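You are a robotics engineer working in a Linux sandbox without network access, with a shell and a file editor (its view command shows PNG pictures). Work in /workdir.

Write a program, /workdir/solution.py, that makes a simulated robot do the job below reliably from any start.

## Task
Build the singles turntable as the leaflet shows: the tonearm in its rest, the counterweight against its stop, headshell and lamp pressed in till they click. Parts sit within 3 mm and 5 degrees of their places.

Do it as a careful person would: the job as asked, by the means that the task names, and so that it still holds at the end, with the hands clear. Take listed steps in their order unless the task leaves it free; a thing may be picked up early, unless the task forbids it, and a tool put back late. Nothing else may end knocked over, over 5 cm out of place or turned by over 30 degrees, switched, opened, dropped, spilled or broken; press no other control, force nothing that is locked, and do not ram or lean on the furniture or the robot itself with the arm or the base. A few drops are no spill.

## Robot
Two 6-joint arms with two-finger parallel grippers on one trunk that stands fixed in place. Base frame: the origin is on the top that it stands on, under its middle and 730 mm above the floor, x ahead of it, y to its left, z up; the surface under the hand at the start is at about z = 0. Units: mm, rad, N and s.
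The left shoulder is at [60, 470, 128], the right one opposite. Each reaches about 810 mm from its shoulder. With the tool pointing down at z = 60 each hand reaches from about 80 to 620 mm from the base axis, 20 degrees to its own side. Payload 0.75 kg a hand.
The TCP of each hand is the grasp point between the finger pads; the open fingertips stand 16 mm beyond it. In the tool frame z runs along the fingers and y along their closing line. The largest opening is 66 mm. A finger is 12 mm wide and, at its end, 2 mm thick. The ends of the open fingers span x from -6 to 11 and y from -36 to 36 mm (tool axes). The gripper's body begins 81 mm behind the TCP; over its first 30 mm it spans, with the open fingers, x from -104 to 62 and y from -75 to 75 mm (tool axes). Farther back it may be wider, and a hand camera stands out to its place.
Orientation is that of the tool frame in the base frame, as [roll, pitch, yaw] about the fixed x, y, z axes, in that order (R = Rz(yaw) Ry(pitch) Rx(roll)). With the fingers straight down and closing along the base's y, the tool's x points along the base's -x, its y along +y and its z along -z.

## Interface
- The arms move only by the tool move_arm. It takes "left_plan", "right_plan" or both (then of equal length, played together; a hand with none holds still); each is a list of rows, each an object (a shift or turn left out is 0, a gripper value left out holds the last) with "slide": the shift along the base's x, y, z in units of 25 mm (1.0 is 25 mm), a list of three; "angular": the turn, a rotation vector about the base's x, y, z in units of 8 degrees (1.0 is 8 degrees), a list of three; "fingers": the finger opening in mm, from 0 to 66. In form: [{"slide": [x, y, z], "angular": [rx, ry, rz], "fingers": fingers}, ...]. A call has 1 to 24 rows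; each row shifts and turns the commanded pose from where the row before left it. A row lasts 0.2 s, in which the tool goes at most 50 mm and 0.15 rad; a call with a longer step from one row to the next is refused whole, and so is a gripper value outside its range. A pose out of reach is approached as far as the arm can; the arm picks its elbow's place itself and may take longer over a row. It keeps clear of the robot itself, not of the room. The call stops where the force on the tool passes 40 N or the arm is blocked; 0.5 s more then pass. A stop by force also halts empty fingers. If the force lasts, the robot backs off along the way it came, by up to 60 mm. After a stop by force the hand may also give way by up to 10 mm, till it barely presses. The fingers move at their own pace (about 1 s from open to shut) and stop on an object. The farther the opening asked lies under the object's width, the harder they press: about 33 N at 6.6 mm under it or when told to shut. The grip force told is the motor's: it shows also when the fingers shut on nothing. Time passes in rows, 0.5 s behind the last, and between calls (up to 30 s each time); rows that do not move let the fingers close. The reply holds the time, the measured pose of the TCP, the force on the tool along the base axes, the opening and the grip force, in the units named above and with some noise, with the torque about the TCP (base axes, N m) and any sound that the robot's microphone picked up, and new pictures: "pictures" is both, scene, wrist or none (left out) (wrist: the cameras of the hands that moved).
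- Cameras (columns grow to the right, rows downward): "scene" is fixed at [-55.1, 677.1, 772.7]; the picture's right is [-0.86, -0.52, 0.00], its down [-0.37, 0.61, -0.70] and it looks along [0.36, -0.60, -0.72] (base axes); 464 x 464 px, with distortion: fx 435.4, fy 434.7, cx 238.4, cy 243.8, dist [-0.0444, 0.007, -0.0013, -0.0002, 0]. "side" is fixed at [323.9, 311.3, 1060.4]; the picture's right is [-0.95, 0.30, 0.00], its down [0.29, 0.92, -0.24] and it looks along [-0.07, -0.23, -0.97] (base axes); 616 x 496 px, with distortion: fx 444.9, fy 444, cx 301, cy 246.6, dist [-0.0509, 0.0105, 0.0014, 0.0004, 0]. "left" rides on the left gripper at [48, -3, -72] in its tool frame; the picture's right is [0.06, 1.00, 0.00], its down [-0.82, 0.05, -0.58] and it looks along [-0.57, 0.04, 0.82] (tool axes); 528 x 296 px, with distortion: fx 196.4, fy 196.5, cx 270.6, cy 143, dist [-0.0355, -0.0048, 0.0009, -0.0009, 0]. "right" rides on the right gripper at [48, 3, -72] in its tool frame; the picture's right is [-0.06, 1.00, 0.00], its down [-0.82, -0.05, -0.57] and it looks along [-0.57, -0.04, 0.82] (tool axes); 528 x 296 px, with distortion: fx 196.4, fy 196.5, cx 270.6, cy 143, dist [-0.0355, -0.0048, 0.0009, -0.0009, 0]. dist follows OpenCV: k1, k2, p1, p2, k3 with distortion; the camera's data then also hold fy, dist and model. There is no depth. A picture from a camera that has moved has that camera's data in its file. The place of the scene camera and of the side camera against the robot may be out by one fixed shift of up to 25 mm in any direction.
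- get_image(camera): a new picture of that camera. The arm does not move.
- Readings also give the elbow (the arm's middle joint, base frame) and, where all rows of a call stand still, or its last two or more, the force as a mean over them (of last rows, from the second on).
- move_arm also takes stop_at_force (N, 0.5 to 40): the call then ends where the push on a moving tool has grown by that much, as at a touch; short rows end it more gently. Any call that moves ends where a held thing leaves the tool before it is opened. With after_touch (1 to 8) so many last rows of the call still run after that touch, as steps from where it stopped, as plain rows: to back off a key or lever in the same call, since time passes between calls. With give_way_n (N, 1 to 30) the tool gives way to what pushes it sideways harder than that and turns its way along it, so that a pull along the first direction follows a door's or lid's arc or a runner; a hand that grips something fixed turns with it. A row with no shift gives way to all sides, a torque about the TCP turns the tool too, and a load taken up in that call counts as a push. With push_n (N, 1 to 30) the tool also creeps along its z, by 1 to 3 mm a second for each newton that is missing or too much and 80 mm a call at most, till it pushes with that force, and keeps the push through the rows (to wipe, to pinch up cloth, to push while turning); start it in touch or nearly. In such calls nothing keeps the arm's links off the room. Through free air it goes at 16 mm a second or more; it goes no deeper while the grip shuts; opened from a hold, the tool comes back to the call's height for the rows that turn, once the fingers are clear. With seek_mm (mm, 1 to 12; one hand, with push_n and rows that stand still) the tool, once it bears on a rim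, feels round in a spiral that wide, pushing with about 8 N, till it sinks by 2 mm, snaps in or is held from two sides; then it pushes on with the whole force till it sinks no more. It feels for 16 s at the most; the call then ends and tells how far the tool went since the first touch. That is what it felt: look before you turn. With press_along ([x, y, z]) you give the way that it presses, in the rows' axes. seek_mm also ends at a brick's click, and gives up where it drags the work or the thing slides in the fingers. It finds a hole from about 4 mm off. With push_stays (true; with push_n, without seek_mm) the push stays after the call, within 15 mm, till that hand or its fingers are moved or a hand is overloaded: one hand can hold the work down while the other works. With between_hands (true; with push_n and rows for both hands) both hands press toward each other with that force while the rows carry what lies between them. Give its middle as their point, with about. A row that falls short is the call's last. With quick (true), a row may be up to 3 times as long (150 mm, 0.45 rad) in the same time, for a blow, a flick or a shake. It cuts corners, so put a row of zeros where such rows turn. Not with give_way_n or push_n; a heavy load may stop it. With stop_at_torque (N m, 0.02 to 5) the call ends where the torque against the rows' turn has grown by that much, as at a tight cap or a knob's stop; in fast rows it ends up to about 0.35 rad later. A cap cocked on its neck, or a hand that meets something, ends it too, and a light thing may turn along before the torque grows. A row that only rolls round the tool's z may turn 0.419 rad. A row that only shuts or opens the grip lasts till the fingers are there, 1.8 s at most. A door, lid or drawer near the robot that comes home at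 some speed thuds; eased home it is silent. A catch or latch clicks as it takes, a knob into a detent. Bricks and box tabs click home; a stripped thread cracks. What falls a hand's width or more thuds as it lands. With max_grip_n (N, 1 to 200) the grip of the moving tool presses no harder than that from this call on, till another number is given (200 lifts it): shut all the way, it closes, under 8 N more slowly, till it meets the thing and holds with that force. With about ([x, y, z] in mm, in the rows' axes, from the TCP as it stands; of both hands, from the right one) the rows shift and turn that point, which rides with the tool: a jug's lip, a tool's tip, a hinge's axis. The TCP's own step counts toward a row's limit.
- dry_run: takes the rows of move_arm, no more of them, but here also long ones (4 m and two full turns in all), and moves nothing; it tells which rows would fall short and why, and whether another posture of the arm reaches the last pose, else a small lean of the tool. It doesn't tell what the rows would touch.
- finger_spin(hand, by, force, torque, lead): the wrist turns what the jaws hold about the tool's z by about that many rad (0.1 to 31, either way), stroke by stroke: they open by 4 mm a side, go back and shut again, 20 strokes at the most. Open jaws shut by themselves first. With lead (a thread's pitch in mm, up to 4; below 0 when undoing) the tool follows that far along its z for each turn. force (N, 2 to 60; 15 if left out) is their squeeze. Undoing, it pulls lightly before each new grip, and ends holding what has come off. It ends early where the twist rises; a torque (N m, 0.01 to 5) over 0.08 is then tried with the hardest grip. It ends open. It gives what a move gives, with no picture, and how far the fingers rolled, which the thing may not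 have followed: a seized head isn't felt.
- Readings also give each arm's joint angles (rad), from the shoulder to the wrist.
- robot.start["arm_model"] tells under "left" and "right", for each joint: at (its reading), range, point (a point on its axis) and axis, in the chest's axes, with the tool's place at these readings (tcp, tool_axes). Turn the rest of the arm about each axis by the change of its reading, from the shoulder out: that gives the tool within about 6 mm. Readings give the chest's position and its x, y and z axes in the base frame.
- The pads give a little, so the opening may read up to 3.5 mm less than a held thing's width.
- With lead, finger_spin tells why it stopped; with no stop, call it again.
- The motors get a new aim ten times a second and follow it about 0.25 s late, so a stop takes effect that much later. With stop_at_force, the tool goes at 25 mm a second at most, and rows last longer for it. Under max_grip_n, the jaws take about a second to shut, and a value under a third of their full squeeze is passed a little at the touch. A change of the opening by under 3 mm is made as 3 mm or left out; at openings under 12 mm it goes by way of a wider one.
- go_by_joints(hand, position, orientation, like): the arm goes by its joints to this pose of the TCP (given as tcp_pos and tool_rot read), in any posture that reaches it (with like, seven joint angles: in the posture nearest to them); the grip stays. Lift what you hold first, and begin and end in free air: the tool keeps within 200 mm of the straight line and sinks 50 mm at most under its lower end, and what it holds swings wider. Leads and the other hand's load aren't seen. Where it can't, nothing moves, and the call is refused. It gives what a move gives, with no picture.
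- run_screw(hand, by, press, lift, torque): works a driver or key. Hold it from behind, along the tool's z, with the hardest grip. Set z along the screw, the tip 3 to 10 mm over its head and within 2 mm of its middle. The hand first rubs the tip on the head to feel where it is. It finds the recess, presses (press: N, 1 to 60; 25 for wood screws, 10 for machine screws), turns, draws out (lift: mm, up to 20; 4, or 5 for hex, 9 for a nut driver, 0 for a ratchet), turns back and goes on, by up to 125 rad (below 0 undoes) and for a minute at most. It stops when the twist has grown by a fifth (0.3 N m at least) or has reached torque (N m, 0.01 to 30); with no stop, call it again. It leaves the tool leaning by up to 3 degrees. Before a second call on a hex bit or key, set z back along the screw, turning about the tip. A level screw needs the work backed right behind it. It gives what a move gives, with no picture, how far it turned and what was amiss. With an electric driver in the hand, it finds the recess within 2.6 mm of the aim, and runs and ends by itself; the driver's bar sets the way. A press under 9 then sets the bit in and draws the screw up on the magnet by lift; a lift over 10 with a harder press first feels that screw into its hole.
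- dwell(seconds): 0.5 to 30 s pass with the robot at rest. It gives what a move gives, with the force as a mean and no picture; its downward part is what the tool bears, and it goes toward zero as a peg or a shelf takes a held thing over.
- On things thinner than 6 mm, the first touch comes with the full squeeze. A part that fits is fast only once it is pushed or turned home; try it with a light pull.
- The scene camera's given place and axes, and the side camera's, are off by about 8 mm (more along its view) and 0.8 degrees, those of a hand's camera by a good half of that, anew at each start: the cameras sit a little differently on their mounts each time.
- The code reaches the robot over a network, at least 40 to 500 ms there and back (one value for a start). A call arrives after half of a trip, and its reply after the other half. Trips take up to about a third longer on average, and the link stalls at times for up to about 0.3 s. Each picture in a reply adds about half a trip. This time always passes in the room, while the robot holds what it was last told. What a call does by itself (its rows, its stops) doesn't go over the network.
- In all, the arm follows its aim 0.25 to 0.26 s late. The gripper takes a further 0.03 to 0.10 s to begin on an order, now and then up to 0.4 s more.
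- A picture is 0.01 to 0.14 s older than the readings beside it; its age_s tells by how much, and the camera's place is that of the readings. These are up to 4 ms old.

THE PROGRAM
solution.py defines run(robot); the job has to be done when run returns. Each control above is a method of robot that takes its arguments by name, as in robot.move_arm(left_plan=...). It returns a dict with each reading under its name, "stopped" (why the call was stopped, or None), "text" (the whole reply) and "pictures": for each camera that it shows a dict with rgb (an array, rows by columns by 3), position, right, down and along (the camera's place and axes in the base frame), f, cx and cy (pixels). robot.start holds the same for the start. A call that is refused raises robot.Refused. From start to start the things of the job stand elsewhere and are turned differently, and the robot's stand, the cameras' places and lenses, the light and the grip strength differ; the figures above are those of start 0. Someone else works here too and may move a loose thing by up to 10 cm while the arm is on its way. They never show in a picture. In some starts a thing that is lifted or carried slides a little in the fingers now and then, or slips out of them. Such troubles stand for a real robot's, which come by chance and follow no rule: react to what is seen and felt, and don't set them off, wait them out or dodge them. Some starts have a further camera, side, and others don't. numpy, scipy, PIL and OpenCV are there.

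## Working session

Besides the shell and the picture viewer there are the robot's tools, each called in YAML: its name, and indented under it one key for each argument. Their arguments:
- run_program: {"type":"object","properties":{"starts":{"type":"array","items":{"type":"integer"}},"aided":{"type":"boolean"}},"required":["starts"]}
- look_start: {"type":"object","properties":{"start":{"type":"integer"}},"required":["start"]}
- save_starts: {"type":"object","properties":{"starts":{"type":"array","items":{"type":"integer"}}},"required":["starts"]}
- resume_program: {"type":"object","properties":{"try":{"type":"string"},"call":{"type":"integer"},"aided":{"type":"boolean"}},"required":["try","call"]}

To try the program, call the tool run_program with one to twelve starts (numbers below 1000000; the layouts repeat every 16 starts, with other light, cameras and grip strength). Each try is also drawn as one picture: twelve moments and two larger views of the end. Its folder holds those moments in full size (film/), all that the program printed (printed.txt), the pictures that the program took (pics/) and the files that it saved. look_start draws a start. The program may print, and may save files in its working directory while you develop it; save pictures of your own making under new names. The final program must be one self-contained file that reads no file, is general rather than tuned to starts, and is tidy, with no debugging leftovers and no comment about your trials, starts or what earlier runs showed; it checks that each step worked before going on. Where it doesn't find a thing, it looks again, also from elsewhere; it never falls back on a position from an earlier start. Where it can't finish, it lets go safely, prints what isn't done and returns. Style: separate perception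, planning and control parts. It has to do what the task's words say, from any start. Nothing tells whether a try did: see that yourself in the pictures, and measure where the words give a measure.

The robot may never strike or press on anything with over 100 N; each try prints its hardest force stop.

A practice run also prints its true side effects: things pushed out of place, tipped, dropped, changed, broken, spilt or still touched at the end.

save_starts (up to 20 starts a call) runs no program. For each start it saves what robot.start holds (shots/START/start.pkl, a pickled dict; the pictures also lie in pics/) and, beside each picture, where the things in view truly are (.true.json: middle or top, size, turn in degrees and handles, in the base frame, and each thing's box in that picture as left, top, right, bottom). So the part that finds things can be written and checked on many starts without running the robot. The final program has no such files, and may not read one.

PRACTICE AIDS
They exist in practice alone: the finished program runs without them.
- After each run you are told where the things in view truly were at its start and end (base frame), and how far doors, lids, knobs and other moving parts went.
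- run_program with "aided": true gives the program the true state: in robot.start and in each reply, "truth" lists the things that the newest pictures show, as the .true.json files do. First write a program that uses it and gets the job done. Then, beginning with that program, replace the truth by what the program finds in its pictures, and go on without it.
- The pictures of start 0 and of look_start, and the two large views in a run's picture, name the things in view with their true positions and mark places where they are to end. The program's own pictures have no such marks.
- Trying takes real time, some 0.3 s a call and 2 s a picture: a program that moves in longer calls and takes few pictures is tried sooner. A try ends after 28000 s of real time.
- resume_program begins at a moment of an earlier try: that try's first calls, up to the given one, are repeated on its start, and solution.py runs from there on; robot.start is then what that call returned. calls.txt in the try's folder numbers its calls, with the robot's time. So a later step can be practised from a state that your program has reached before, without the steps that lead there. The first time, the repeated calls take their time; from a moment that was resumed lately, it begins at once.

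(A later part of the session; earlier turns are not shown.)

```bash
cd /workdir && ls && ls src dev && wc -l src/*.py && cat src/00_head.py src/10_geometry.py src/15_linkage.py
```

```text
dev
pics
runs
shots
solution.py
src
start0
tab.py
dev:
ba.py
base.py
build.py
core.py
ctl0.py
dims.json
dims0.json
e_joint.py
e_joint2.py
fing.py
fric.py
gt
gt.py
kin0.py
m1.pkl
model0.py
mont.py
ortho.py
pmodel.py
s1.py
s2.py
s3.py
t1.py
t2.py
t3.py
t4.py
t5.py
t6.py
tones.json
tones.py
v1.py
v2.py
v3.py
v4.py
v5.py
v6.py

src:
00_head.py
10_geometry.py
15_linkage.py
20_models.py
30_camera.py
35_world.py
40_find.py
   18 src/00_head.py
  308 src/10_geometry.py
   68 src/15_linkage.py
  136 src/20_models.py
  201 src/30_camera.py
  259 src/35_world.py
  205 src/40_find.py
 1195 total
"""Assemble the singles turntable with two arms and their hand cameras.

The file has five parts: geometry, the models of the things, perception, planning and control,
followed by the job itself. Lengths are in mm, forces in N, angles in rad unless a name says otherwise.
"""
import copy
import itertools
import re
from dataclasses import dataclass
from functools import cached_property

import cv2
import numpy as np
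from scipy.linalg import block_diag
from scipy.spatial import ConvexHull
from scipy.spatial.transform import Rotation
from scipy.stats import qmc

# ======================================================================================
# Geometry
# ======================================================================================

X, Y, Z = np.eye(3)


def unit(v):
    v = np.asarray(v, float)
    return v / np.maximum(np.linalg.norm(v, axis=-1, keepdims=True), 1e-12)


def skew(v):
    return np.array([[0, -v[2], v[1]], [v[2], 0, -v[0]], [-v[1], v[0], 0]], float)


def rot(vector):
    """The rotation matrix of a rotation vector."""
    return cv2.Rodrigues(np.asarray(vector, float))[0]


def rotvec(matrix):
    return Rotation.from_matrix(matrix).as_rotvec()


def turn(axis, degrees):
    return rot(unit(axis) * np.radians(degrees))


def degrees_between(a, b):
    return float(np.degrees(np.arccos(np.clip(unit(a) @ unit(b), -1, 1))))


def swing(a, b):
    """The least rotation that takes direction a to direction b."""
    a, b = unit(a), unit(b)
    axis = np.cross(a, b)
    if np.linalg.norm(axis) < 1e-9:
        axis = np.cross(a, X if abs(a[0]) < 0.9 else Y)
    return turn(axis, degrees_between(a, b))


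def bearing(v):
    """The compass direction of a vector, in degrees from x toward y."""
    return float(np.degrees(np.arctan2(v[1], v[0])))


def heading(degrees):
    return turn(Z, degrees) @ X


def scatter(count, dimensions):
    """Evenly scattered points in the unit cube."""
    return qmc.Halton(dimensions, scramble=False).random(count + 1)[1:]


def directions(count):
    """Unit vectors spread evenly over the sphere."""
    z = 1 - (2 * np.arange(count) + 1) / count
    angles = np.arange(count) * np.pi * (3 - np.sqrt(5))
    return np.c_[np.sqrt(1 - z * z) * np.cos(angles), np.sqrt(1 - z * z) * np.sin(angles), z]


class Pose:
    """A rigid placement: rotation R, then shift t."""

    def __init__(self, R=None, t=(0, 0, 0)):
        self.R = np.eye(3) if R is None else np.asarray(R, float)
        self.t = np.array(t, float)

    def __matmul__(self, other):
        return Pose(self.R @ other.R, self.R @ other.t + self.t)

    def __call__(self, points):
        return np.asarray(points, float) @ self.R.T + self.t

    @property
    def inv(self):
        return Pose(self.R.T, -self.R.T @ self.t)

    def moved(self, shift):
        return Pose(self.R, self.t + shift)

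    def nudged(self, step):
        """Shifted by step[:3] and turned by step[3:] about its own origin, both in the outer axes."""
        return Pose(rot(step[3:]) @ self.R, self.t + step[:3])

    def step_to(self, other):
        return np.r_[other.t - self.t, rotvec(other.R @ self.R.T)]

    def toward(self, other, share):
        return self.nudged(self.step_to(other) * share)


class Cone:
    """A frustum from point a (radius ra) to point b (radius rb), solid or with a bore."""

    def __init__(self, a, b, ra, rb, material, trust=1.0, bore=0.0):
        self.a = np.array(a, float)
        self.length = float(np.linalg.norm(np.subtract(b, a)))
        self.axes = swing(Z, np.subtract(b, a))
        self.ra, self.rb, self.bore, self.material, self.trust = ra, rb, bore, material, trust
        self.slope = (rb - ra) / self.length
        self.centre = (self.a + b) / 2
        self.reach = float(np.hypot(self.length / 2, max(ra, rb)))

    def placed(self, pose):
        return Cone(pose(self.a), pose(2 * self.centre - self.a), self.ra, self.rb, self.material, self.trust, self.bore)

    def at(self, keys):
        """Surface points for rows of (angle, share of the length, whether in the bore)."""
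        radius = np.where(keys[:, 2] > 0, self.bore, self.ra + (self.rb - self.ra) * keys[:, 1])
        local = np.c_[radius * np.cos(keys[:, 0]), radius * np.sin(keys[:, 0]), self.length * keys[:, 1]]
        return local @ self.axes.T + self.a

    def outline(self, eye, spacing):
        """Keys and tangents of points along the rims and the two silhouette lines."""
        eye = (eye - self.a) @ self.axes
        keys, tangents = [], []
        for end, inner, radius in ((0, 0, self.ra), (1, 0, self.rb), (0, 1, self.bore), (1, 1, self.bore)):
            if radius > 0 and (end or self.length > 0.3):
                angles = np.linspace(0, 2 * np.pi, max(8, int(2 * np.pi * radius / spacing)), endpoint=False)
                keys.append(np.c_[angles, np.tile([end, inner], (len(angles), 1))])
                tangents.append(np.c_[-np.sin(angles), np.cos(angles), 0 * angles])
        cosine = (self.ra + self.slope * eye[2]) / max(np.hypot(eye[0], eye[1]), 1e-6)
        if abs(cosine) < 1 and self.length > 2:
            count = max(1, int(self.length / spacing))
            shares = (np.arange(count) + 0.5) / count
            for sign in (-1, 1):
                angle = np.arctan2(eye[1], eye[0]) + sign * np.arccos(cosine)
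                keys.append(np.c_[np.full(count, angle), shares, 0 * shares])
                tangents.append(np.tile([self.slope * np.cos(angle), self.slope * np.sin(angle), 1], (count, 1)))
        return np.vstack(keys), unit(np.vstack(tangents)) @ self.axes.T

    def hit(self, eye, rays):
        """The distance along each ray to the solid (inf for a miss) and the normal there."""
        o, d = (eye - self.a) @ self.axes, rays @ self.axes
        upper = o[2] > self.length / 2
        with np.errstate(all="ignore"):
            side = self._wall(o, d, self.ra, self.slope, -1)
            inner = self._wall(o, d, self.bore, 0, 1) if self.bore else np.inf
            cap = (self.length * upper - o[2]) / d[:, 2]
            radius = np.hypot(o[0] + cap * d[:, 0], o[1] + cap * d[:, 1])
            cap = np.where((radius >= self.bore) & (radius <= (self.rb if upper else self.ra)) & (cap > 0), cap, np.inf)
        distance = np.minimum(np.minimum(side, inner), cap)
        p = o + d * np.where(np.isfinite(distance), distance, 0)[:, None]
        normal = unit(np.c_[p[:, :2], -self.slope * np.hypot(p[:, 0], p[:, 1])])
        normal[inner < side] *= -1
        normal[cap == distance] = Z if upper else -Z
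        return distance, normal @ self.axes.T

    def _wall(self, o, d, radius, slope, sign):
        r = radius + slope * o[2]
        a = d[:, 0] ** 2 + d[:, 1] ** 2 - (slope * d[:, 2]) ** 2
        b = o[0] * d[:, 0] + o[1] * d[:, 1] - r * slope * d[:, 2]
        distance = (sign * np.sqrt(b * b - a * (o[0] ** 2 + o[1] ** 2 - r * r)) - b) / a
        height = o[2] + distance * d[:, 2]
        return np.where((height >= 0) & (height <= self.length) & (distance > 0), distance, np.inf)

    def distance(self, points):
        """About how far the points lie outside the solid."""
        p = (points - self.a) @ self.axes
        along = np.abs(p[:, 2] - self.length / 2) - self.length / 2
        radius = np.hypot(p[:, 0], p[:, 1])
        across = radius - (self.ra + self.slope * np.clip(p[:, 2], 0, self.length))
        if self.bore:
            across = np.maximum(across, self.bore - radius)
        return np.hypot(np.maximum(along, 0), np.maximum(across, 0)) + np.minimum(np.maximum(along, across), 0)

    def lowest(self, up):
        """The least value of point . up over the solid."""
        along = up @ self.axes[:, 2]
        across = np.sqrt(max(0.0, 1 - along ** 2))
        return self.a @ up + min(-self.ra * across, self.length * along - self.rb * across)


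class Hull:
    """A convex solid given by its corners."""

    def __init__(self, corners, material, trust=1.0):
        self.corners, self.material, self.trust = np.array(corners, float), material, trust
        hull = ConvexHull(self.corners)
        self.planes = np.unique(np.round(hull.equations, 6), axis=0)
        self.edges = sorted({tuple(sorted(np.delete(face, k)))
                             for face, plane, others in zip(hull.simplices, hull.equations, hull.neighbors)
                             for k in range(3) if plane[:3] @ hull.equations[others[k], :3] < 0.97})
        self.centre = self.corners.mean(0)
        self.reach = float(np.linalg.norm(self.corners - self.centre, axis=1).max())

    def placed(self, pose):
        return Hull(pose(self.corners), self.material, self.trust)

    def at(self, keys):
        """Edge points for rows of (corner, corner, share of the way)."""
        a, b = self.corners[keys[:, 0].astype(int)], self.corners[keys[:, 1].astype(int)]
        return a + (b - a) * keys[:, 2:]

    def outline(self, eye, spacing):
        keys, tangents = [], []
        for i, j in self.edges:
            edge = self.corners[j] - self.corners[i]
            count = max(1, int(np.linalg.norm(edge) / spacing))
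            keys.append(np.c_[np.full(count, i), np.full(count, j), (np.arange(count) + 0.5) / count])
            tangents.append(np.tile(unit(edge), (count, 1)))
        return np.vstack(keys), np.vstack(tangents)

    def hit(self, eye, rays):
        slant = rays @ self.planes[:, :3].T
        slant[slant == 0] = 1e-12
        crossing = -(self.planes[:, :3] @ eye + self.planes[:, 3]) / slant
        entries = np.where(slant < 0, crossing, -np.inf)
        enter, leave = entries.max(1), np.where(slant > 0, crossing, np.inf).min(1)
        return np.where((enter <= leave) & (enter > 0), enter, np.inf), self.planes[entries.argmax(1), :3]

    def distance(self, points):
        return (points @ self.planes[:, :3].T + self.planes[:, 3]).max(1)

    def lowest(self, up):
        return float((self.corners @ up).min())


def rod(axis, through, start, end, radius, material, trust=1.0, end_radius=None, bore=0.0):
    """A cylinder (or frustum) along an axis through a point."""
    through = np.asarray(through, float)
    return Cone(through + axis * start, through + axis * end, radius,
                radius if end_radius is None else end_radius, material, trust, bore)


def box(xs, ys, zs, material, trust=1.0):
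    return Hull(list(itertools.product(xs, ys, zs)), material, trust)




class Shape:
    """A rigid thing made of solids. A round one is the same at every turn about its z axis."""

    SIDES = directions(80)

    def __init__(self, solids, is_round=False):
        self.solids, self.is_round = solids, is_round
        self.low = np.array([self.lowest(axis) for axis in np.eye(3)])
        self.high = -np.array([self.lowest(-axis) for axis in np.eye(3)])
        self.centre = (self.low + self.high) / 2
        self.reach = max(-self.lowest(-side) - side @ self.centre for side in self.SIDES)

    def lowest(self, up):
        return min(solid.lowest(up) for solid in self.solids)

    def distance(self, points):
        return np.min([solid.distance(points) for solid in self.solids], 0)

    @cached_property
    def surface(self):
        """Rows of point, normal, material and area, spread over the outside."""
        rows = []
        for solid in self.solids:
            spacing = np.clip(solid.reach / 6, 2.2, 11)
            skin = spacing / 5
            low = np.array([solid.lowest(axis) for axis in np.eye(3)]) - skin
            size = np.array([-solid.lowest(-axis) for axis in np.eye(3)]) + skin - low
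            points = low + size * scatter(int(size.prod() / (skin * spacing ** 2)), 3)
            distance = solid.distance(points)
            points, distance = (v[(distance > 0) & (distance < skin)] for v in (points, distance))
            normals = unit(np.stack([solid.distance(points + 0.01 * axis) - distance for axis in np.eye(3)], 1))
            points = points - normals * distance[:, None]
            outside = self.distance(points + 0.04 * normals) > 0.02
            rows.append(np.c_[points, normals, np.tile([solid.material, spacing ** 2], (len(points), 1))][outside])
        return np.vstack(rows)

    @cached_property
    def points(self):
        """Points on the faces and edges, to test for collisions."""
        edges = [solid.at(solid.outline(solid.centre, np.clip(solid.reach / 6, 3, 8))[0]) for solid in self.solids]
        return np.vstack(edges + [self.surface[::3, :3]])

    @cached_property
    def spots(self):
        """Some surface rows of equal area, and from which of the SIDES each can be seen."""
        surface = self.surface[self.surface[:, 6] != UNKNOWN]
        area = np.cumsum(surface[:, 7])
        count = int(np.clip(6 * self.reach, 160, 420))
        spots = surface[np.searchsorted(area, (np.arange(count) + 0.5) / count * area[-1])]
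        spots[:, 7] = area[-1] / count
        seen = []
        for side in self.SIDES:
            eye = self.centre + 3000 * side
            sight = spots[:, :3] + 0.3 * spots[:, 3:6] - eye
            depth = np.min([solid.hit(eye, unit(sight))[0] for solid in self.solids], 0)
            seen.append((depth > np.linalg.norm(sight, axis=1) - 1) | (spots[:, 3:6] @ side < 0.05))
        return spots, np.array(seen)


def gap_between(first, second, enough=30.0):
    """About the least distance between two (shape, pose) pairs, if that is under enough."""
    least = enough
    apart = np.linalg.norm(first[1](first[0].centre) - second[1](second[0].centre))
    if apart < first[0].reach + second[0].reach + enough:
        for (shape, pose), (other, other_pose) in ((first, second), (second, first)):
            points = (pose.inv @ other_pose)(other.points)
            points = points[np.all((points > shape.low - least) & (points < shape.high + least), 1)]
            if len(points):
                least = min(least, shape.distance(points).min())
    return float(least)


def height_over_table(shape, pose):
    return pose.t[2] + shape.lowest(pose.R[2])
class Linkage:
    """The nominal kinematics of one arm. Its six angles follow the right arm's signs on both sides."""

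    JOINTS = [0, 1, 3, 4, 5, 6]

    def __init__(self, model, chest):
        points, axes = np.array(model["point"]), np.array(model["axis"])
        side = np.sign(axes[0][2])
        self.signs = np.array([side, 1, 1, side, 1, side])
        self.base = chest @ Pose(t=points[1])
        upper = points[3] - points[1]
        self.lengths = [np.linalg.norm(v) for v in (upper, points[5] - points[3], model["tcp"] - points[5])]
        self.crank = np.arctan2(upper @ np.cross(axes[1], Z), upper[2]) - model["at"][1]
        self.limits = np.array(model["range"])[self.JOINTS]

    def angles(self, reading):
        return np.array(reading)[self.JOINTS] * self.signs

    def chain(self, q):
        """The point and the axis of each joint, and the tool's pose."""
        swivel = self.base.R @ rot(Z * q[0])
        fore = swivel @ rot(Y * (q[1] + q[2]))
        rolled = fore @ rot(Z * q[3])
        tool = rolled @ rot(Y * q[4]) @ rot(Z * q[5])
        shoulder = self.base.t
        elbow = shoulder + self.lengths[0] * (swivel @ rot(Y * (q[1] + self.crank)))[:, 2]
        wrist = elbow + self.lengths[1] * fore[:, 2]
        points = np.array([shoulder, shoulder, elbow, wrist, wrist, wrist])
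        axes = np.array([swivel[:, 2], swivel[:, 1], swivel[:, 1], fore[:, 2], rolled[:, 1], tool[:, 2]])
        return points, axes, Pose(tool, wrist + self.lengths[2] * tool[:, 2])

    def pose(self, q):
        return self.chain(q)[2]

    def jacobian(self, q):
        points, axes, tool = self.chain(q)
        return np.vstack([np.cross(axes, tool.t - points).T, axes.T])

    def solve(self, pose, like=None):
        """The angles that give a pose (nearest to like, else with the wrist bent down), or None out of reach."""
        upper, fore, hand = self.lengths
        pose = self.base.inv @ pose
        x, y, z = pose.t - hand * pose.R[:, 2]
        span = np.sqrt(x * x + y * y + z * z)
        cosine = (span ** 2 - upper ** 2 - fore ** 2) / (2 * upper * fore)
        if abs(cosine) >= 1:
            return None
        bend = np.arccos(cosine)
        lean = np.arctan2(np.hypot(x, y), z) - np.arctan2(fore * np.sin(bend), upper + fore * cosine)
        swivel = np.arctan2(y, x)
        w = (rot(Z * swivel) @ rot(Y * (lean + bend))).T @ pose.R
        q = np.array([swivel, lean - self.crank, bend + self.crank, np.arctan2(w[1, 2], w[0, 2]),
                      np.arccos(np.clip(w[2, 2], -1, 1)), np.arctan2(w[2, 1], -w[2, 0])])
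        if like is None:
            return q
        options = [q, q * [1, 1, 1, 1, -1, 1] + [0, 0, 0, np.pi, 0, np.pi]]
        options = [like + (option - like + np.pi) % (2 * np.pi) - np.pi for option in options]
        return min(options, key=lambda option: np.abs(option - like).sum())

    def room(self, q):
        """How far the posture keeps from the joints' limits and from a straight elbow or wrist."""
        if q is None:
            return -1.0
        points = self.chain(q)[0]
        return float(min((q - self.limits[:, 0]).min(), (self.limits[:, 1] - q).min(), q[4] - 0.15,
                         q[2] - self.crank - 0.2, (np.hypot(*(points[3] - points[0])[:2]) - 70) / 200))
```

```bash
cd /workdir && cat src/20_models.py && cat dev/dims.json | tr -d '\n ' && echo && cat src/30_camera.py
```

```text
# ======================================================================================
# The things. Each is described in its own frame; the kit's frames have x to its back and z up.
# ======================================================================================

(TABLE, TEAL, MAT, BLACK, SILVER, STEEL, BRASS, WOOD, RED, YELLOW, WHITE, BAND, HOLE, PAPER, FINGER,
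 UNKNOWN) = range(16)

# For each material: its mean lightness, red against green and yellow against blue, then the lower triangle
# of the Cholesky factor of their covariance.
TONES = np.array([
$TONES])
TONE_MEAN = TONES[:, :3]
TONE_WHITENING = np.linalg.inv([[[a, 0, 0], [b, c, 0], [d, e, f]] for a, b, c, d, e, f in TONES[:, 3:]])
TONE_PEAK = np.log(np.linalg.det(TONE_WHITENING))

ORIGIN = np.zeros(3)
DECK = $ph
BEARING = np.array([$bx, $by, DECK])
SOCKET = np.array([$sx, $sy, DECK])
PIVOT = np.array([$vx, $vy, DECK])
REST = np.array([$rx, $ry, DECK])
TUBE = np.array([0, 0, $tz])


def hole(axis, through, radius):
    """The dark mouth of a hole in a face that looks along the axis."""
    return rod(axis, through, 0, 0.1, radius, HOLE)


def block(centre, half_x, half_y, heights, material, trust=1.0):
    x, y, z = centre
    return box((x - half_x, x + half_x), (y - half_y, y + half_y), np.add(heights, z), material, trust)


PLINTH = Shape([
    block(ORIGIN, $px, $py, ($pz0, DECK), TEAL, 0.5),
    block(ORIGIN, 110, 142, (0, $pz0), UNKNOWN, 0),
    rod(Z, BEARING, 0, 0.1, $matr, MAT),
    rod(Z, BEARING, 0, $bearh, $bearr, BRASS),
    hole(Z, BEARING + $bearh * Z, $bearo),
    rod(Z, SOCKET, 0, $sh, $sr, BLACK),
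    rod(Z, PIVOT, 0, $flh, $flr, SILVER),
    rod(Z, PIVOT, $flh, $vh, $vr, BLACK),
    rod(Z, PIVOT, $vh, $pinh, $pinr, STEEL),
    rod(Z, REST, 0, $rh, $rr, BLACK),
    block(REST, $rt, $rw, ($rh, $rb), BLACK),
    block(REST + $rm * Y, $rt, $rp, ($rb, $rtop), BLACK),
    block(REST - $rm * Y, $rt, $rp, ($rb, $rtop), BLACK)])

BOARD = Shape([
    block(ORIGIN, $bX, $bY, (0, $bh), WOOD),
    rod(Z, ($h1x, $h1y, 0), $bh, $h1h, $h1r, WOOD),
    hole(Z, ($h1x, $h1y, $h1h), $h1o),
    rod(Z, ($h2x, $h2y, 0), $bh, $h2h, $h2r, WOOD),
    hole(Z, ($h2x, $h2y, $h2h), $h2o),
    rod(Z, ($tx, $ty, 0), $bh, $th, $tr, WOOD, 0.5),
    rod(Z, ($tx, $ty, 0), $th, 46, 4.5, WOOD, 0),
    block(($fx, $ty, 0), 4, 8, ($bh, 60), UNKNOWN, 0),
    block(($kx, $ky, 0), $kX, $kY, ($bh, $kh), WOOD, 0.5)])

LEAFLET = Shape([
    Hull([(x + back, y, z) for x, z in (($Lx0, 0), ($Lx1, $Lh)) for y in (-$Lw, $Lw) for back in (0, 2)], PAPER, 0.3),
    *(Hull([(x, y + side, z) for x, z in (($Wx0, 0), ($Wx1, 0), ($Wx2, $Wh)) for side in (-1, 1)], PAPER, 0.3)
      for y in (-$Wy, $Wy))])

HUB = Shape([
    rod(Z, ORIGIN, 0, $hub0, $shr, STEEL),
    rod(Z, ORIGIN, $hub0, $hub1, $hubr, WHITE),
    rod(Z, ORIGIN, $hub1, $hubT, $spr, STEEL),
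    rod(Z, ORIGIN, $hubT, $hubL, $spr, STEEL, 0.5, $sptip)], is_round=True)

PLATTER = Shape([
    rod(Z, ORIGIN, $Pb0, $Pbh, $Pbr, SILVER),
    hole(Z, $Pbh * Z, $Po),
    block(ORIGIN, 77, $Psw, ($Psz0, $Psz1), SILVER),
    block(ORIGIN, $Psw, 77, ($Psz0, $Psz1), SILVER),
    rod(Z, ORIGIN, 0, $Pm0, $Pr, SILVER, 0.3, bore=$Pi),
    rod(Z, ORIGIN, $Pm0, $Ph, $Pmr, BLACK, bore=$Pmi)])

ADAPTER = Shape([
    rod(Z, ORIGIN, 0, $ah1, $ar, YELLOW),
    rod(Z, ORIGIN, $ah1, $ah2, $ar, YELLOW, 0.3, $ar1),
    rod(Z, ORIGIN, $ah2, $ah, $ar1, YELLOW, 0.3, $ar2),
    hole(Z, $ah * Z, $ao),
    hole(-Z, ORIGIN, $ao0)], is_round=True)

TONEARM = Shape([
    rod(Z, ORIGIN, 0, $Hh, $Hr, SILVER),
    rod(X, TUBE, $fr1, 0, $tubr, SILVER),
    rod(X, TUBE, $fr0, $fr1, $frr, BLACK),
    rod(X, TUBE, 9, $st1, $str, BLACK),
    rod(X, TUBE, $st1, $stub1, $stubr, STEEL)])

WEIGHT = Shape([
    rod(Z, ORIGIN, -$cwh, $cwh, $cwr, BRASS),
    hole(Z, $cwh * Z, $cwo),
    hole(-Z, -$cwh * Z, $cwo)], is_round=True)

HEADSHELL = Shape([
    box(($hs0, $hs1), (-$hsw, $hsw), ($hsz0, $hsz1), RED),
    box(($hb0, $hb1), (-$hbw, $hbw), ($hbz, $hsz0), RED),
    rod(X, ORIGIN, $cl0, $cl1, $clr, BLACK),
    rod(X, ORIGIN, $cl1, $pl1, $plr, STEEL)])

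LAMP = Shape([
    rod(Z, ORIGIN, 0, $l0, $lpr, STEEL),
    rod(Z, ORIGIN, $l0, $l1, $lr, SILVER),
    rod(Z, ORIGIN, $l1, $l2, $lbr, BAND),
    rod(Z, ORIGIN, $l2, $lL, $lcr, SILVER)], is_round=True)

SHAPES = {"plinth": PLINTH, "board": BOARD, "leaflet": LEAFLET, "hub": HUB, "platter": PLATTER, "adapter": ADAPTER,
          "tonearm": TONEARM, "weight": WEIGHT, "headshell": HEADSHELL, "lamp": LAMP}

# Where the parts that have a cradle on the board lie in it.
CRADLES = {"tonearm": Pose(t=($tx, $ty, $th)),
           "weight": Pose(turn(Y, 90), (70, -6, 32)),
           "headshell": Pose(t=(-50.5, -5, 39.5))}

STOCKED_BOARD = Shape(BOARD.solids + [solid.placed(pose) for name, pose in CRADLES.items()
                                      for solid in SHAPES[name].solids])

# The middle of each round part's bulk on its axis: turned end over end about it, the part looks much the same.
BULK = {"hub": 35.5, "adapter": 5.0, "lamp": 28.0}

# The robot: each finger in the tool's frame when shut, the gripper's body, the mast and an arm's foot.
FINGERS = [Shape([
    Hull([(x, side * y, 16) for x in (-2.72, 7.1) for y in (0, 1.67)]
         + [(x, side * y, -60) for x in (-30.39, 22.22) for y in (7.74, 35.26)], FINGER),
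    rod(side * Y, (12, 0, -50), 4, 36, 14, UNKNOWN, 0),
    box((-22, 22), (side * 8, side * 38), (-81, -57), UNKNOWN, 0)]) for side in (-1, 1)]
GRIPPER = Shape([box((-104, 62), (-75, 75), (-125, -81), UNKNOWN, 0), box((-40, 40), (-40, 40), (-200, -125), UNKNOWN, 0),
                 box((36, 72), (-26, 26), (-100, -64), UNKNOWN, 0)])
MAST = Shape([rod(Z, ORIGIN, 0, 75, 62, UNKNOWN, 0), rod(Z, ORIGIN, 75, 900, 36, UNKNOWN, 0)])
FOOT = ((0, 25, 125), (25, 150, 85))
SPAN = Shape([Hull([(x, y, 18) for x in (-5, 9) for y in (-37, 37)]
                   + [(x, y, -81) for x in (-34, 28) for y in (-72, 72)], UNKNOWN, 0)])
{"ph":45.83072641486533,"pz0":10.0061199628758,"px":116.17912573308725,"py":148.63577460433783,"bx":5.297442565892992,"by":40.43372022146584,"matr":90.92233782559737,"bearr":11.600333476917285,"bearh":4.3764497074120925,"bearo":4.052965279287485,"sx":-96.79112249426781,"sy":-34.55016950801114,"sr":9.168341227176136,"sh":12.061985845914787,"vx":70.71320891502138,"vy":-104.77353071942714,"flr":20.43825885495827,"flh":6.306651562993941,"vr":14.585874926516771,"vh":26.028022794866448,"pinr":4.782750175490105,"pinh":46.93454952034723,"rx":-21.62179725112554,"ry":-104.80176857567999,"rr":3.5692407614598505,"rh":47.12890908728978,"rw":7.62994058275381,"rt":3.7064489798479876,"rb":51.214721016840485,"rm":6.902869680686963,"rp":1.1357164743833454,"rtop":60.91891548617663,"bh":16,"bX":120,"bY":110,"h1x":70.58304324242678,"h1y":65.46101891241521,"h1r":11.83676807193746,"h1h":48.33350196219769,"h1o":4.222108688879096,"h2x":-4.708036583652756,"h2y":65.37975896831585,"h2r":11.898108302770869,"h2h":30.327217877506744,"h2o":3.2137959564594203,"tx":55.19669620392073,"ty":-76.55451738609699,"tr":13.543764607422863,"th":25.388978543707907,"fx":-43,"kx":-78.06925638114602,"ky":-5.051374988170461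,"kX":18.794517730746566,"kY":11.71556710120415,"kh":23.5067880741934,"Lx0":-91.68155803169985,"Lx1":50.720176654870855,"Lh":265,"Lw":209.81984133448668,"hubr":24.970061736757412,"hub0":29.575573217185823,"hub1":41.268856108132155,"spr":3.308235138328041,"shr":3.2342564630706305,"hubL":77.2192662767755,"Pb0":0,"Pbh":25.329470356413083,"Pbr":20.14466788254557,"Po":3.3179616226745696,"Psw":7.8,"Psz0":13.5,"Psz1":24.6,"Pm0":24.329604592431505,"Pr":84.94952445614159,"Pi":73.08314355206939,"Ph":24.848049797813584,"Pmr":85.09602313798526,"Pmi":73.01972019094316,"ar":18.48635969376497,"ah":14.8,"ah1":9.949924899058916,"ar0":18.5,"ar1":11,"ah2":13.4,"ar2":4.5,"ao":3.1583430842402342,"ao0":3.4479464296620796,"Hr":12.902926189710579,"Hh":37.687607927891335,"tz":29.43208291792674,"tubr":4.195374836617082,"fr0":-125.48263510249775,"fr1":-108.8567460712186,"frr":7.740968408838975,"st1":19.651637261708352,"str":7.661955828441461,"stubr":4.808889942797481,"stub1":48.75838617319612,"cwr":15.752939410497268,"cwh":10.30636560355507,"cwo":4.994479938346115,"hs0":-48.36863074123748,"hs1":-10.69843320475427,"hsw":9.35269554062927,"hsz0":1.509739084175692,"hsz1":4.327383051177332,"hb0":-44.29747049022539,"hb1":-12.732487500310631,"hbw":8.1395623240052,"hbz":-14.60633168922059,"cl0":-11.885085992100857,"cl1":-4.747429599148017,"clr":6.564060851693276,"plr":3.493844166300659,"pl1":5.681039135781497,"lr":6.865358708714707,"l0":11.430043202984912,"l1":34.16048241823966,"l2":40.46520458942262,"lL":45.31858544730258,"lpr":1.7117181356102757,"lbr":7.373707244463937,"lcr":6.723190882076161,"Wx0":-98.75544452780521,"Wx1":97.10565670331464,"Wx2":6.339245094703492,"Wh":184.28844948246677,"Wy":209.06825623450672,"hubT":74.73005704861086,"sptip":1.8}
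# ======================================================================================
# Perception
# ======================================================================================

class Picture:
    """One camera picture with its lens; pixels are (column, row)."""

    def __init__(self, data):
        self.rgb = np.asarray(data["rgb"], np.float32)
        self.size = np.array(self.rgb.shape[1::-1])
        self.focal = np.array([data["f"], data.get("fy", data["f"])], float)
        self.middle = np.array([data["cx"], data["cy"]], float)
        self.distortion = np.array(data.get("dist", np.zeros(5)), float)
        self.told = Pose(Rotation.from_matrix(np.c_[data["right"], data["down"], data["along"]]).as_matrix(),
                         data["position"])
        self.smooth = cv2.GaussianBlur(self.rgb, (0, 0), 0.6)
        self.cast = np.zeros(3)

    def _distort(self, p):
        k1, k2, p1, p2, k3 = self.distortion
        x, y = p[..., 0], p[..., 1]
        r2 = np.minimum(x * x + y * y, 3.2)
        gain = 1 + r2 * (k1 + r2 * (k2 + r2 * k3))
        return np.stack([x * gain + 2 * p1 * x * y + p2 * (r2 + 2 * x * x),
                         y * gain + p1 * (r2 + 2 * y * y) + 2 * p2 * x * y], -1)

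    def project(self, points):
        """Pixels of points in the camera's frame."""
        return self._distort(points[..., :2] / np.maximum(points[..., 2:], 1.0)) * self.focal + self.middle

    def rays(self, pixels):
        """Unit rays in the camera's frame."""
        seen = (np.asarray(pixels, float) - self.middle) / self.focal
        p = seen.copy()
        for _ in range(8):
            p += seen - self._distort(p)
        return unit(np.concatenate([p, np.ones_like(p[..., :1])], -1))

    @cached_property
    def all_rays(self):
        return self.rays(np.mgrid[:self.size[1], :self.size[0]][::-1].reshape(2, -1).T).astype(np.float32)

    def holds(self, pixels, margin=0):
        return np.all((pixels >= margin) & (pixels <= self.size - 1 - margin), -1)

    def sample(self, pixels):
        grid = np.asarray(pixels, np.float32).reshape(len(pixels), -1, 2)
        colours = cv2.remap(self.smooth, grid, None, cv2.INTER_CUBIC, borderMode=cv2.BORDER_REPLICATE)
        return colours.reshape(np.shape(pixels)[:-1] + (3,))

    def tones(self, colours):
        """Lightness, red against green and yellow against blue, on a log scale and free of the cast."""
        r, g, b = np.moveaxis(np.log(np.maximum(colours, 0) + 14), -1, 0)
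        return np.stack([(r + g + b) / 3, r - g, (r + g) / 2 - b], -1) - self.cast


@dataclass
class Hits:
    distance: np.ndarray
    owner: np.ndarray       # the index of the thing that a ray meets, -1 for the table
    material: np.ndarray
    normal: np.ndarray


def cast(things, eye, rays):
    """Follow rays from the eye to the first of the things, given as (solids, pose), or to the table."""
    hits = Hits(np.where(rays[:, 2] < -0.02, -eye[2] / np.minimum(rays[:, 2], -0.02), 1e4), np.full(len(rays), -1),
                np.full(len(rays), TABLE), np.tile(Z, (len(rays), 1)))
    for index, (solids, pose) in enumerate(things):
        origin, local = pose.inv(eye), rays @ pose.R
        for solid in solids:
            offset = solid.centre - origin
            clear = offset @ offset - solid.reach ** 2
            near = np.flatnonzero(local @ offset > np.sqrt(clear)) if clear > 0 else np.arange(len(rays))
            if len(near):
                distance, normal = solid.hit(origin, local[near])
                first = distance < hits.distance[near]
                near = near[first]
                hits.distance[near], hits.owner[near], hits.material[near] = distance[first], index, solid.material
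                hits.normal[near] = normal[first] @ pose.R.T
    return hits


def likeness(tones, material):
    """The log likelihood of tones under a material (or an array of them), 0 at its best."""
    miss = np.einsum("...ij,...j->...i", TONE_WHITENING[material], tones - TONE_MEAN[material])
    return -4 * np.log1p((miss ** 2).sum(-1) / 5)


def measure_cast(picture, things, camera):
    """Set the picture's exposure and colour cast from the large surfaces that it should show."""
    pixels = np.mgrid[4:picture.size[0]:9, 4:picture.size[1]:9].reshape(2, -1).T
    hits = cast(things, camera.t, picture.rays(pixels) @ camera.R.T)
    plain = np.isin(hits.material, (TABLE, TEAL, MAT, WOOD)) & (hits.distance < 3 * camera.t[2] + 150)
    if plain.sum() > 30:
        picture.cast = np.zeros(3)
        miss = picture.tones(picture.sample(pixels[plain])) - TONE_MEAN[hits.material[plain]]
        estimate = np.median(miss, 0)
        for _ in range(5):
            weights = np.exp(-0.5 * (((miss - estimate) / (0.3, 0.08, 0.08)) ** 2).sum(1)) + 1e-9
            estimate = weights @ miss / weights.sum()
        picture.cast = np.clip(estimate, (-0.9, -0.25, -0.3), (0.9, 0.25, 0.3))


class Edges:
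    """The visible edge points of some things, each with the edges in the picture that may belong to it."""

    CANDIDATES = 4

    def __init__(self, picture, things, camera, wanted, search, spacing=3.5):
        self.picture = picture
        self._collect(things, camera, wanted, spacing)
        if len(self.owner):
            self._keep_visible(things, camera)
        if len(self.owner):
            self._search(int(np.ceil(search)))

    def _select(self, keep):
        for name, value in vars(self).items():
            if isinstance(value, np.ndarray):
                setattr(self, name, value[keep])

    def _collect(self, things, camera, wanted, spacing):
        picture, rows = self.picture, [np.zeros((0, 19))]
        for index in wanted:
            solids, pose = things[index]
            seen = camera.inv @ pose
            eye = seen.inv.t
            for number, solid in enumerate(solids):
                centre = seen(solid.centre)
                if solid.trust == 0 or centre[2] + solid.reach < 0.45 * np.linalg.norm(centre):
                    continue
                distance = max(np.linalg.norm(centre) - 0.4 * solid.reach, 60)
                keys, tangents = solid.outline(eye, spacing * distance / picture.focal[0] * (1 + solid.reach / 120))
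                local = solid.at(keys)
                points = seen(local)
                pixels = picture.project(points)
                along = picture.project(points + 0.05 * tangents @ seen.R.T) - pixels
                good = picture.holds(pixels, 4) & (points[:, 2] > 15)
                good &= np.linalg.norm(along, axis=1) * points[:, 2] > 0.01 * picture.focal[0]
                label = np.tile([index, number, solid.trust], (len(keys), 1))
                rows.append(np.c_[label, keys, local, pose(local), points, pixels, unit(along)][good])
        rows = np.vstack(rows)
        self.owner, self.solid, self.trust = rows[:, 0].astype(int), rows[:, 1].astype(int), rows[:, 2]
        self.keys, self.local, self.world, self.seen = rows[:, 3:6], rows[:, 6:9], rows[:, 9:12], rows[:, 12:15]
        self.pixel, self.normal = rows[:, 15:17], rows[:, 17:19] @ [[0, 1], [-1, 0]]

    def _keep_visible(self, things, camera):
        depth = cast(things, camera.t, unit(self.world - camera.t)).distance
        self._select(depth > np.linalg.norm(self.seen, axis=1) - 0.6)
        if not len(self.owner):
            return
        offsets = np.array([-2.6, -0.6, 0.6, 2.6])
        beside = self.pixel[:, None] + offsets[:, None] * self.normal[:, None]
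        hits = cast(things, camera.t, self.picture.rays(beside.reshape(-1, 2)) @ camera.R.T)
        material, depth = hits.material.reshape(-1, 4), hits.distance.reshape(-1, 4)
        normal = hits.normal.reshape(-1, 4, 3)
        self.sides = material[:, 1:3]
        contrast = self.sides[:, 0] != self.sides[:, 1]
        folded = (normal[:, 1] * normal[:, 2]).sum(1) < 0.8
        stepped = np.abs(depth[:, 1] - depth[:, 2]) > 0.1 * depth[:, 1]
        narrow = (material[:, 0] != material[:, 1]) | (material[:, 2] != material[:, 3])
        self.trust = self.trust * np.where(contrast, 1, 0.3) * np.where(narrow, 0.3, 1)
        self._select((contrast | folded | stepped) & (material != UNKNOWN).all(1) & (self.sides != FINGER).any(1))

    def _search(self, search):
        """Find the strongest changes of colour along each point's normal that have the right colours on both sides."""
        offsets = np.arange(-search - 3, search + 3.1, 0.5)
        line = self.pixel[:, None] + offsets[:, None] * self.normal[:, None]
        along = (self.normal @ [[0, -1], [1, 0]])[:, None]
        colours = sum(self.picture.sample(line + k * along) for k in (-1, 0, 1)) / 3
        change = colours[:, 7:-5] - colours[:, 5:-7]
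        lightness = change.mean(-1, keepdims=True)
        strength = np.sqrt(lightness[..., 0] ** 2 + 4 * ((change - lightness) ** 2).mean(-1))
        tones = self.picture.tones(colours)
        before, after = tones[:, 2:-10], tones[:, 10:-2]
        first, second = self.sides[:, :1], self.sides[:, 1:]
        fit = [likeness(side, material) for side in (before, after) for material in (first, second)]
        plausible = np.exp(0.2 * (np.minimum(fit[0] + 5, 0) + np.minimum(fit[3] + 5, 0)))
        polarity = 1 / (1 + np.exp(np.clip(fit[1] + fit[2] - fit[0] - fit[3], -20, 20) / 2))
        score = strength ** 2 / (strength ** 2 + 7 ** 2) * plausible * np.minimum(1.4 * polarity, 1)
        left, middle, right = strength[:, :-2], strength[:, 1:-1], strength[:, 2:]
        peak = (middle > left) & (middle >= right) & self.picture.holds(line[:, 7:-7], 1)
        score = np.where(peak, score[:, 1:-1] * (middle / (strength.max(1, keepdims=True) + 1e-6)) ** 0.3, 0)
        place = offsets[7:-7] + 0.25 * (left - right) / np.minimum(left + right - 2 * middle, -1e-6)
        best = np.argsort(-score, 1)[:, :self.CANDIDATES]
        self.score = np.take_along_axis(score, best, 1)
        self.offset = np.where(self.score > 0, np.take_along_axis(place, best, 1), 0)

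    def slopes(self, camera):
        """How far each point moves along its normal, in pixels, per mm that it moves in the world."""
        steps = self.picture.project(self.seen[:, None] + 0.01 * np.eye(3)) - self.pixel[:, None]
        return np.einsum("nij,nj->ni", steps, self.normal) @ camera.R.T / 0.01

    def assign(self, expected, blur):
        """Given how far each point is thought to be off: how far its edge lies, and how sure that match is."""
        weights = self.score * np.exp(-0.5 * ((self.offset - expected[:, None]) / np.reshape(blur, (-1, 1))) ** 2)
        total = weights.sum(1)
        return (weights ** 2 * self.offset).sum(1) / ((weights ** 2).sum(1) + 1e-30), total / (total + 0.15)
```

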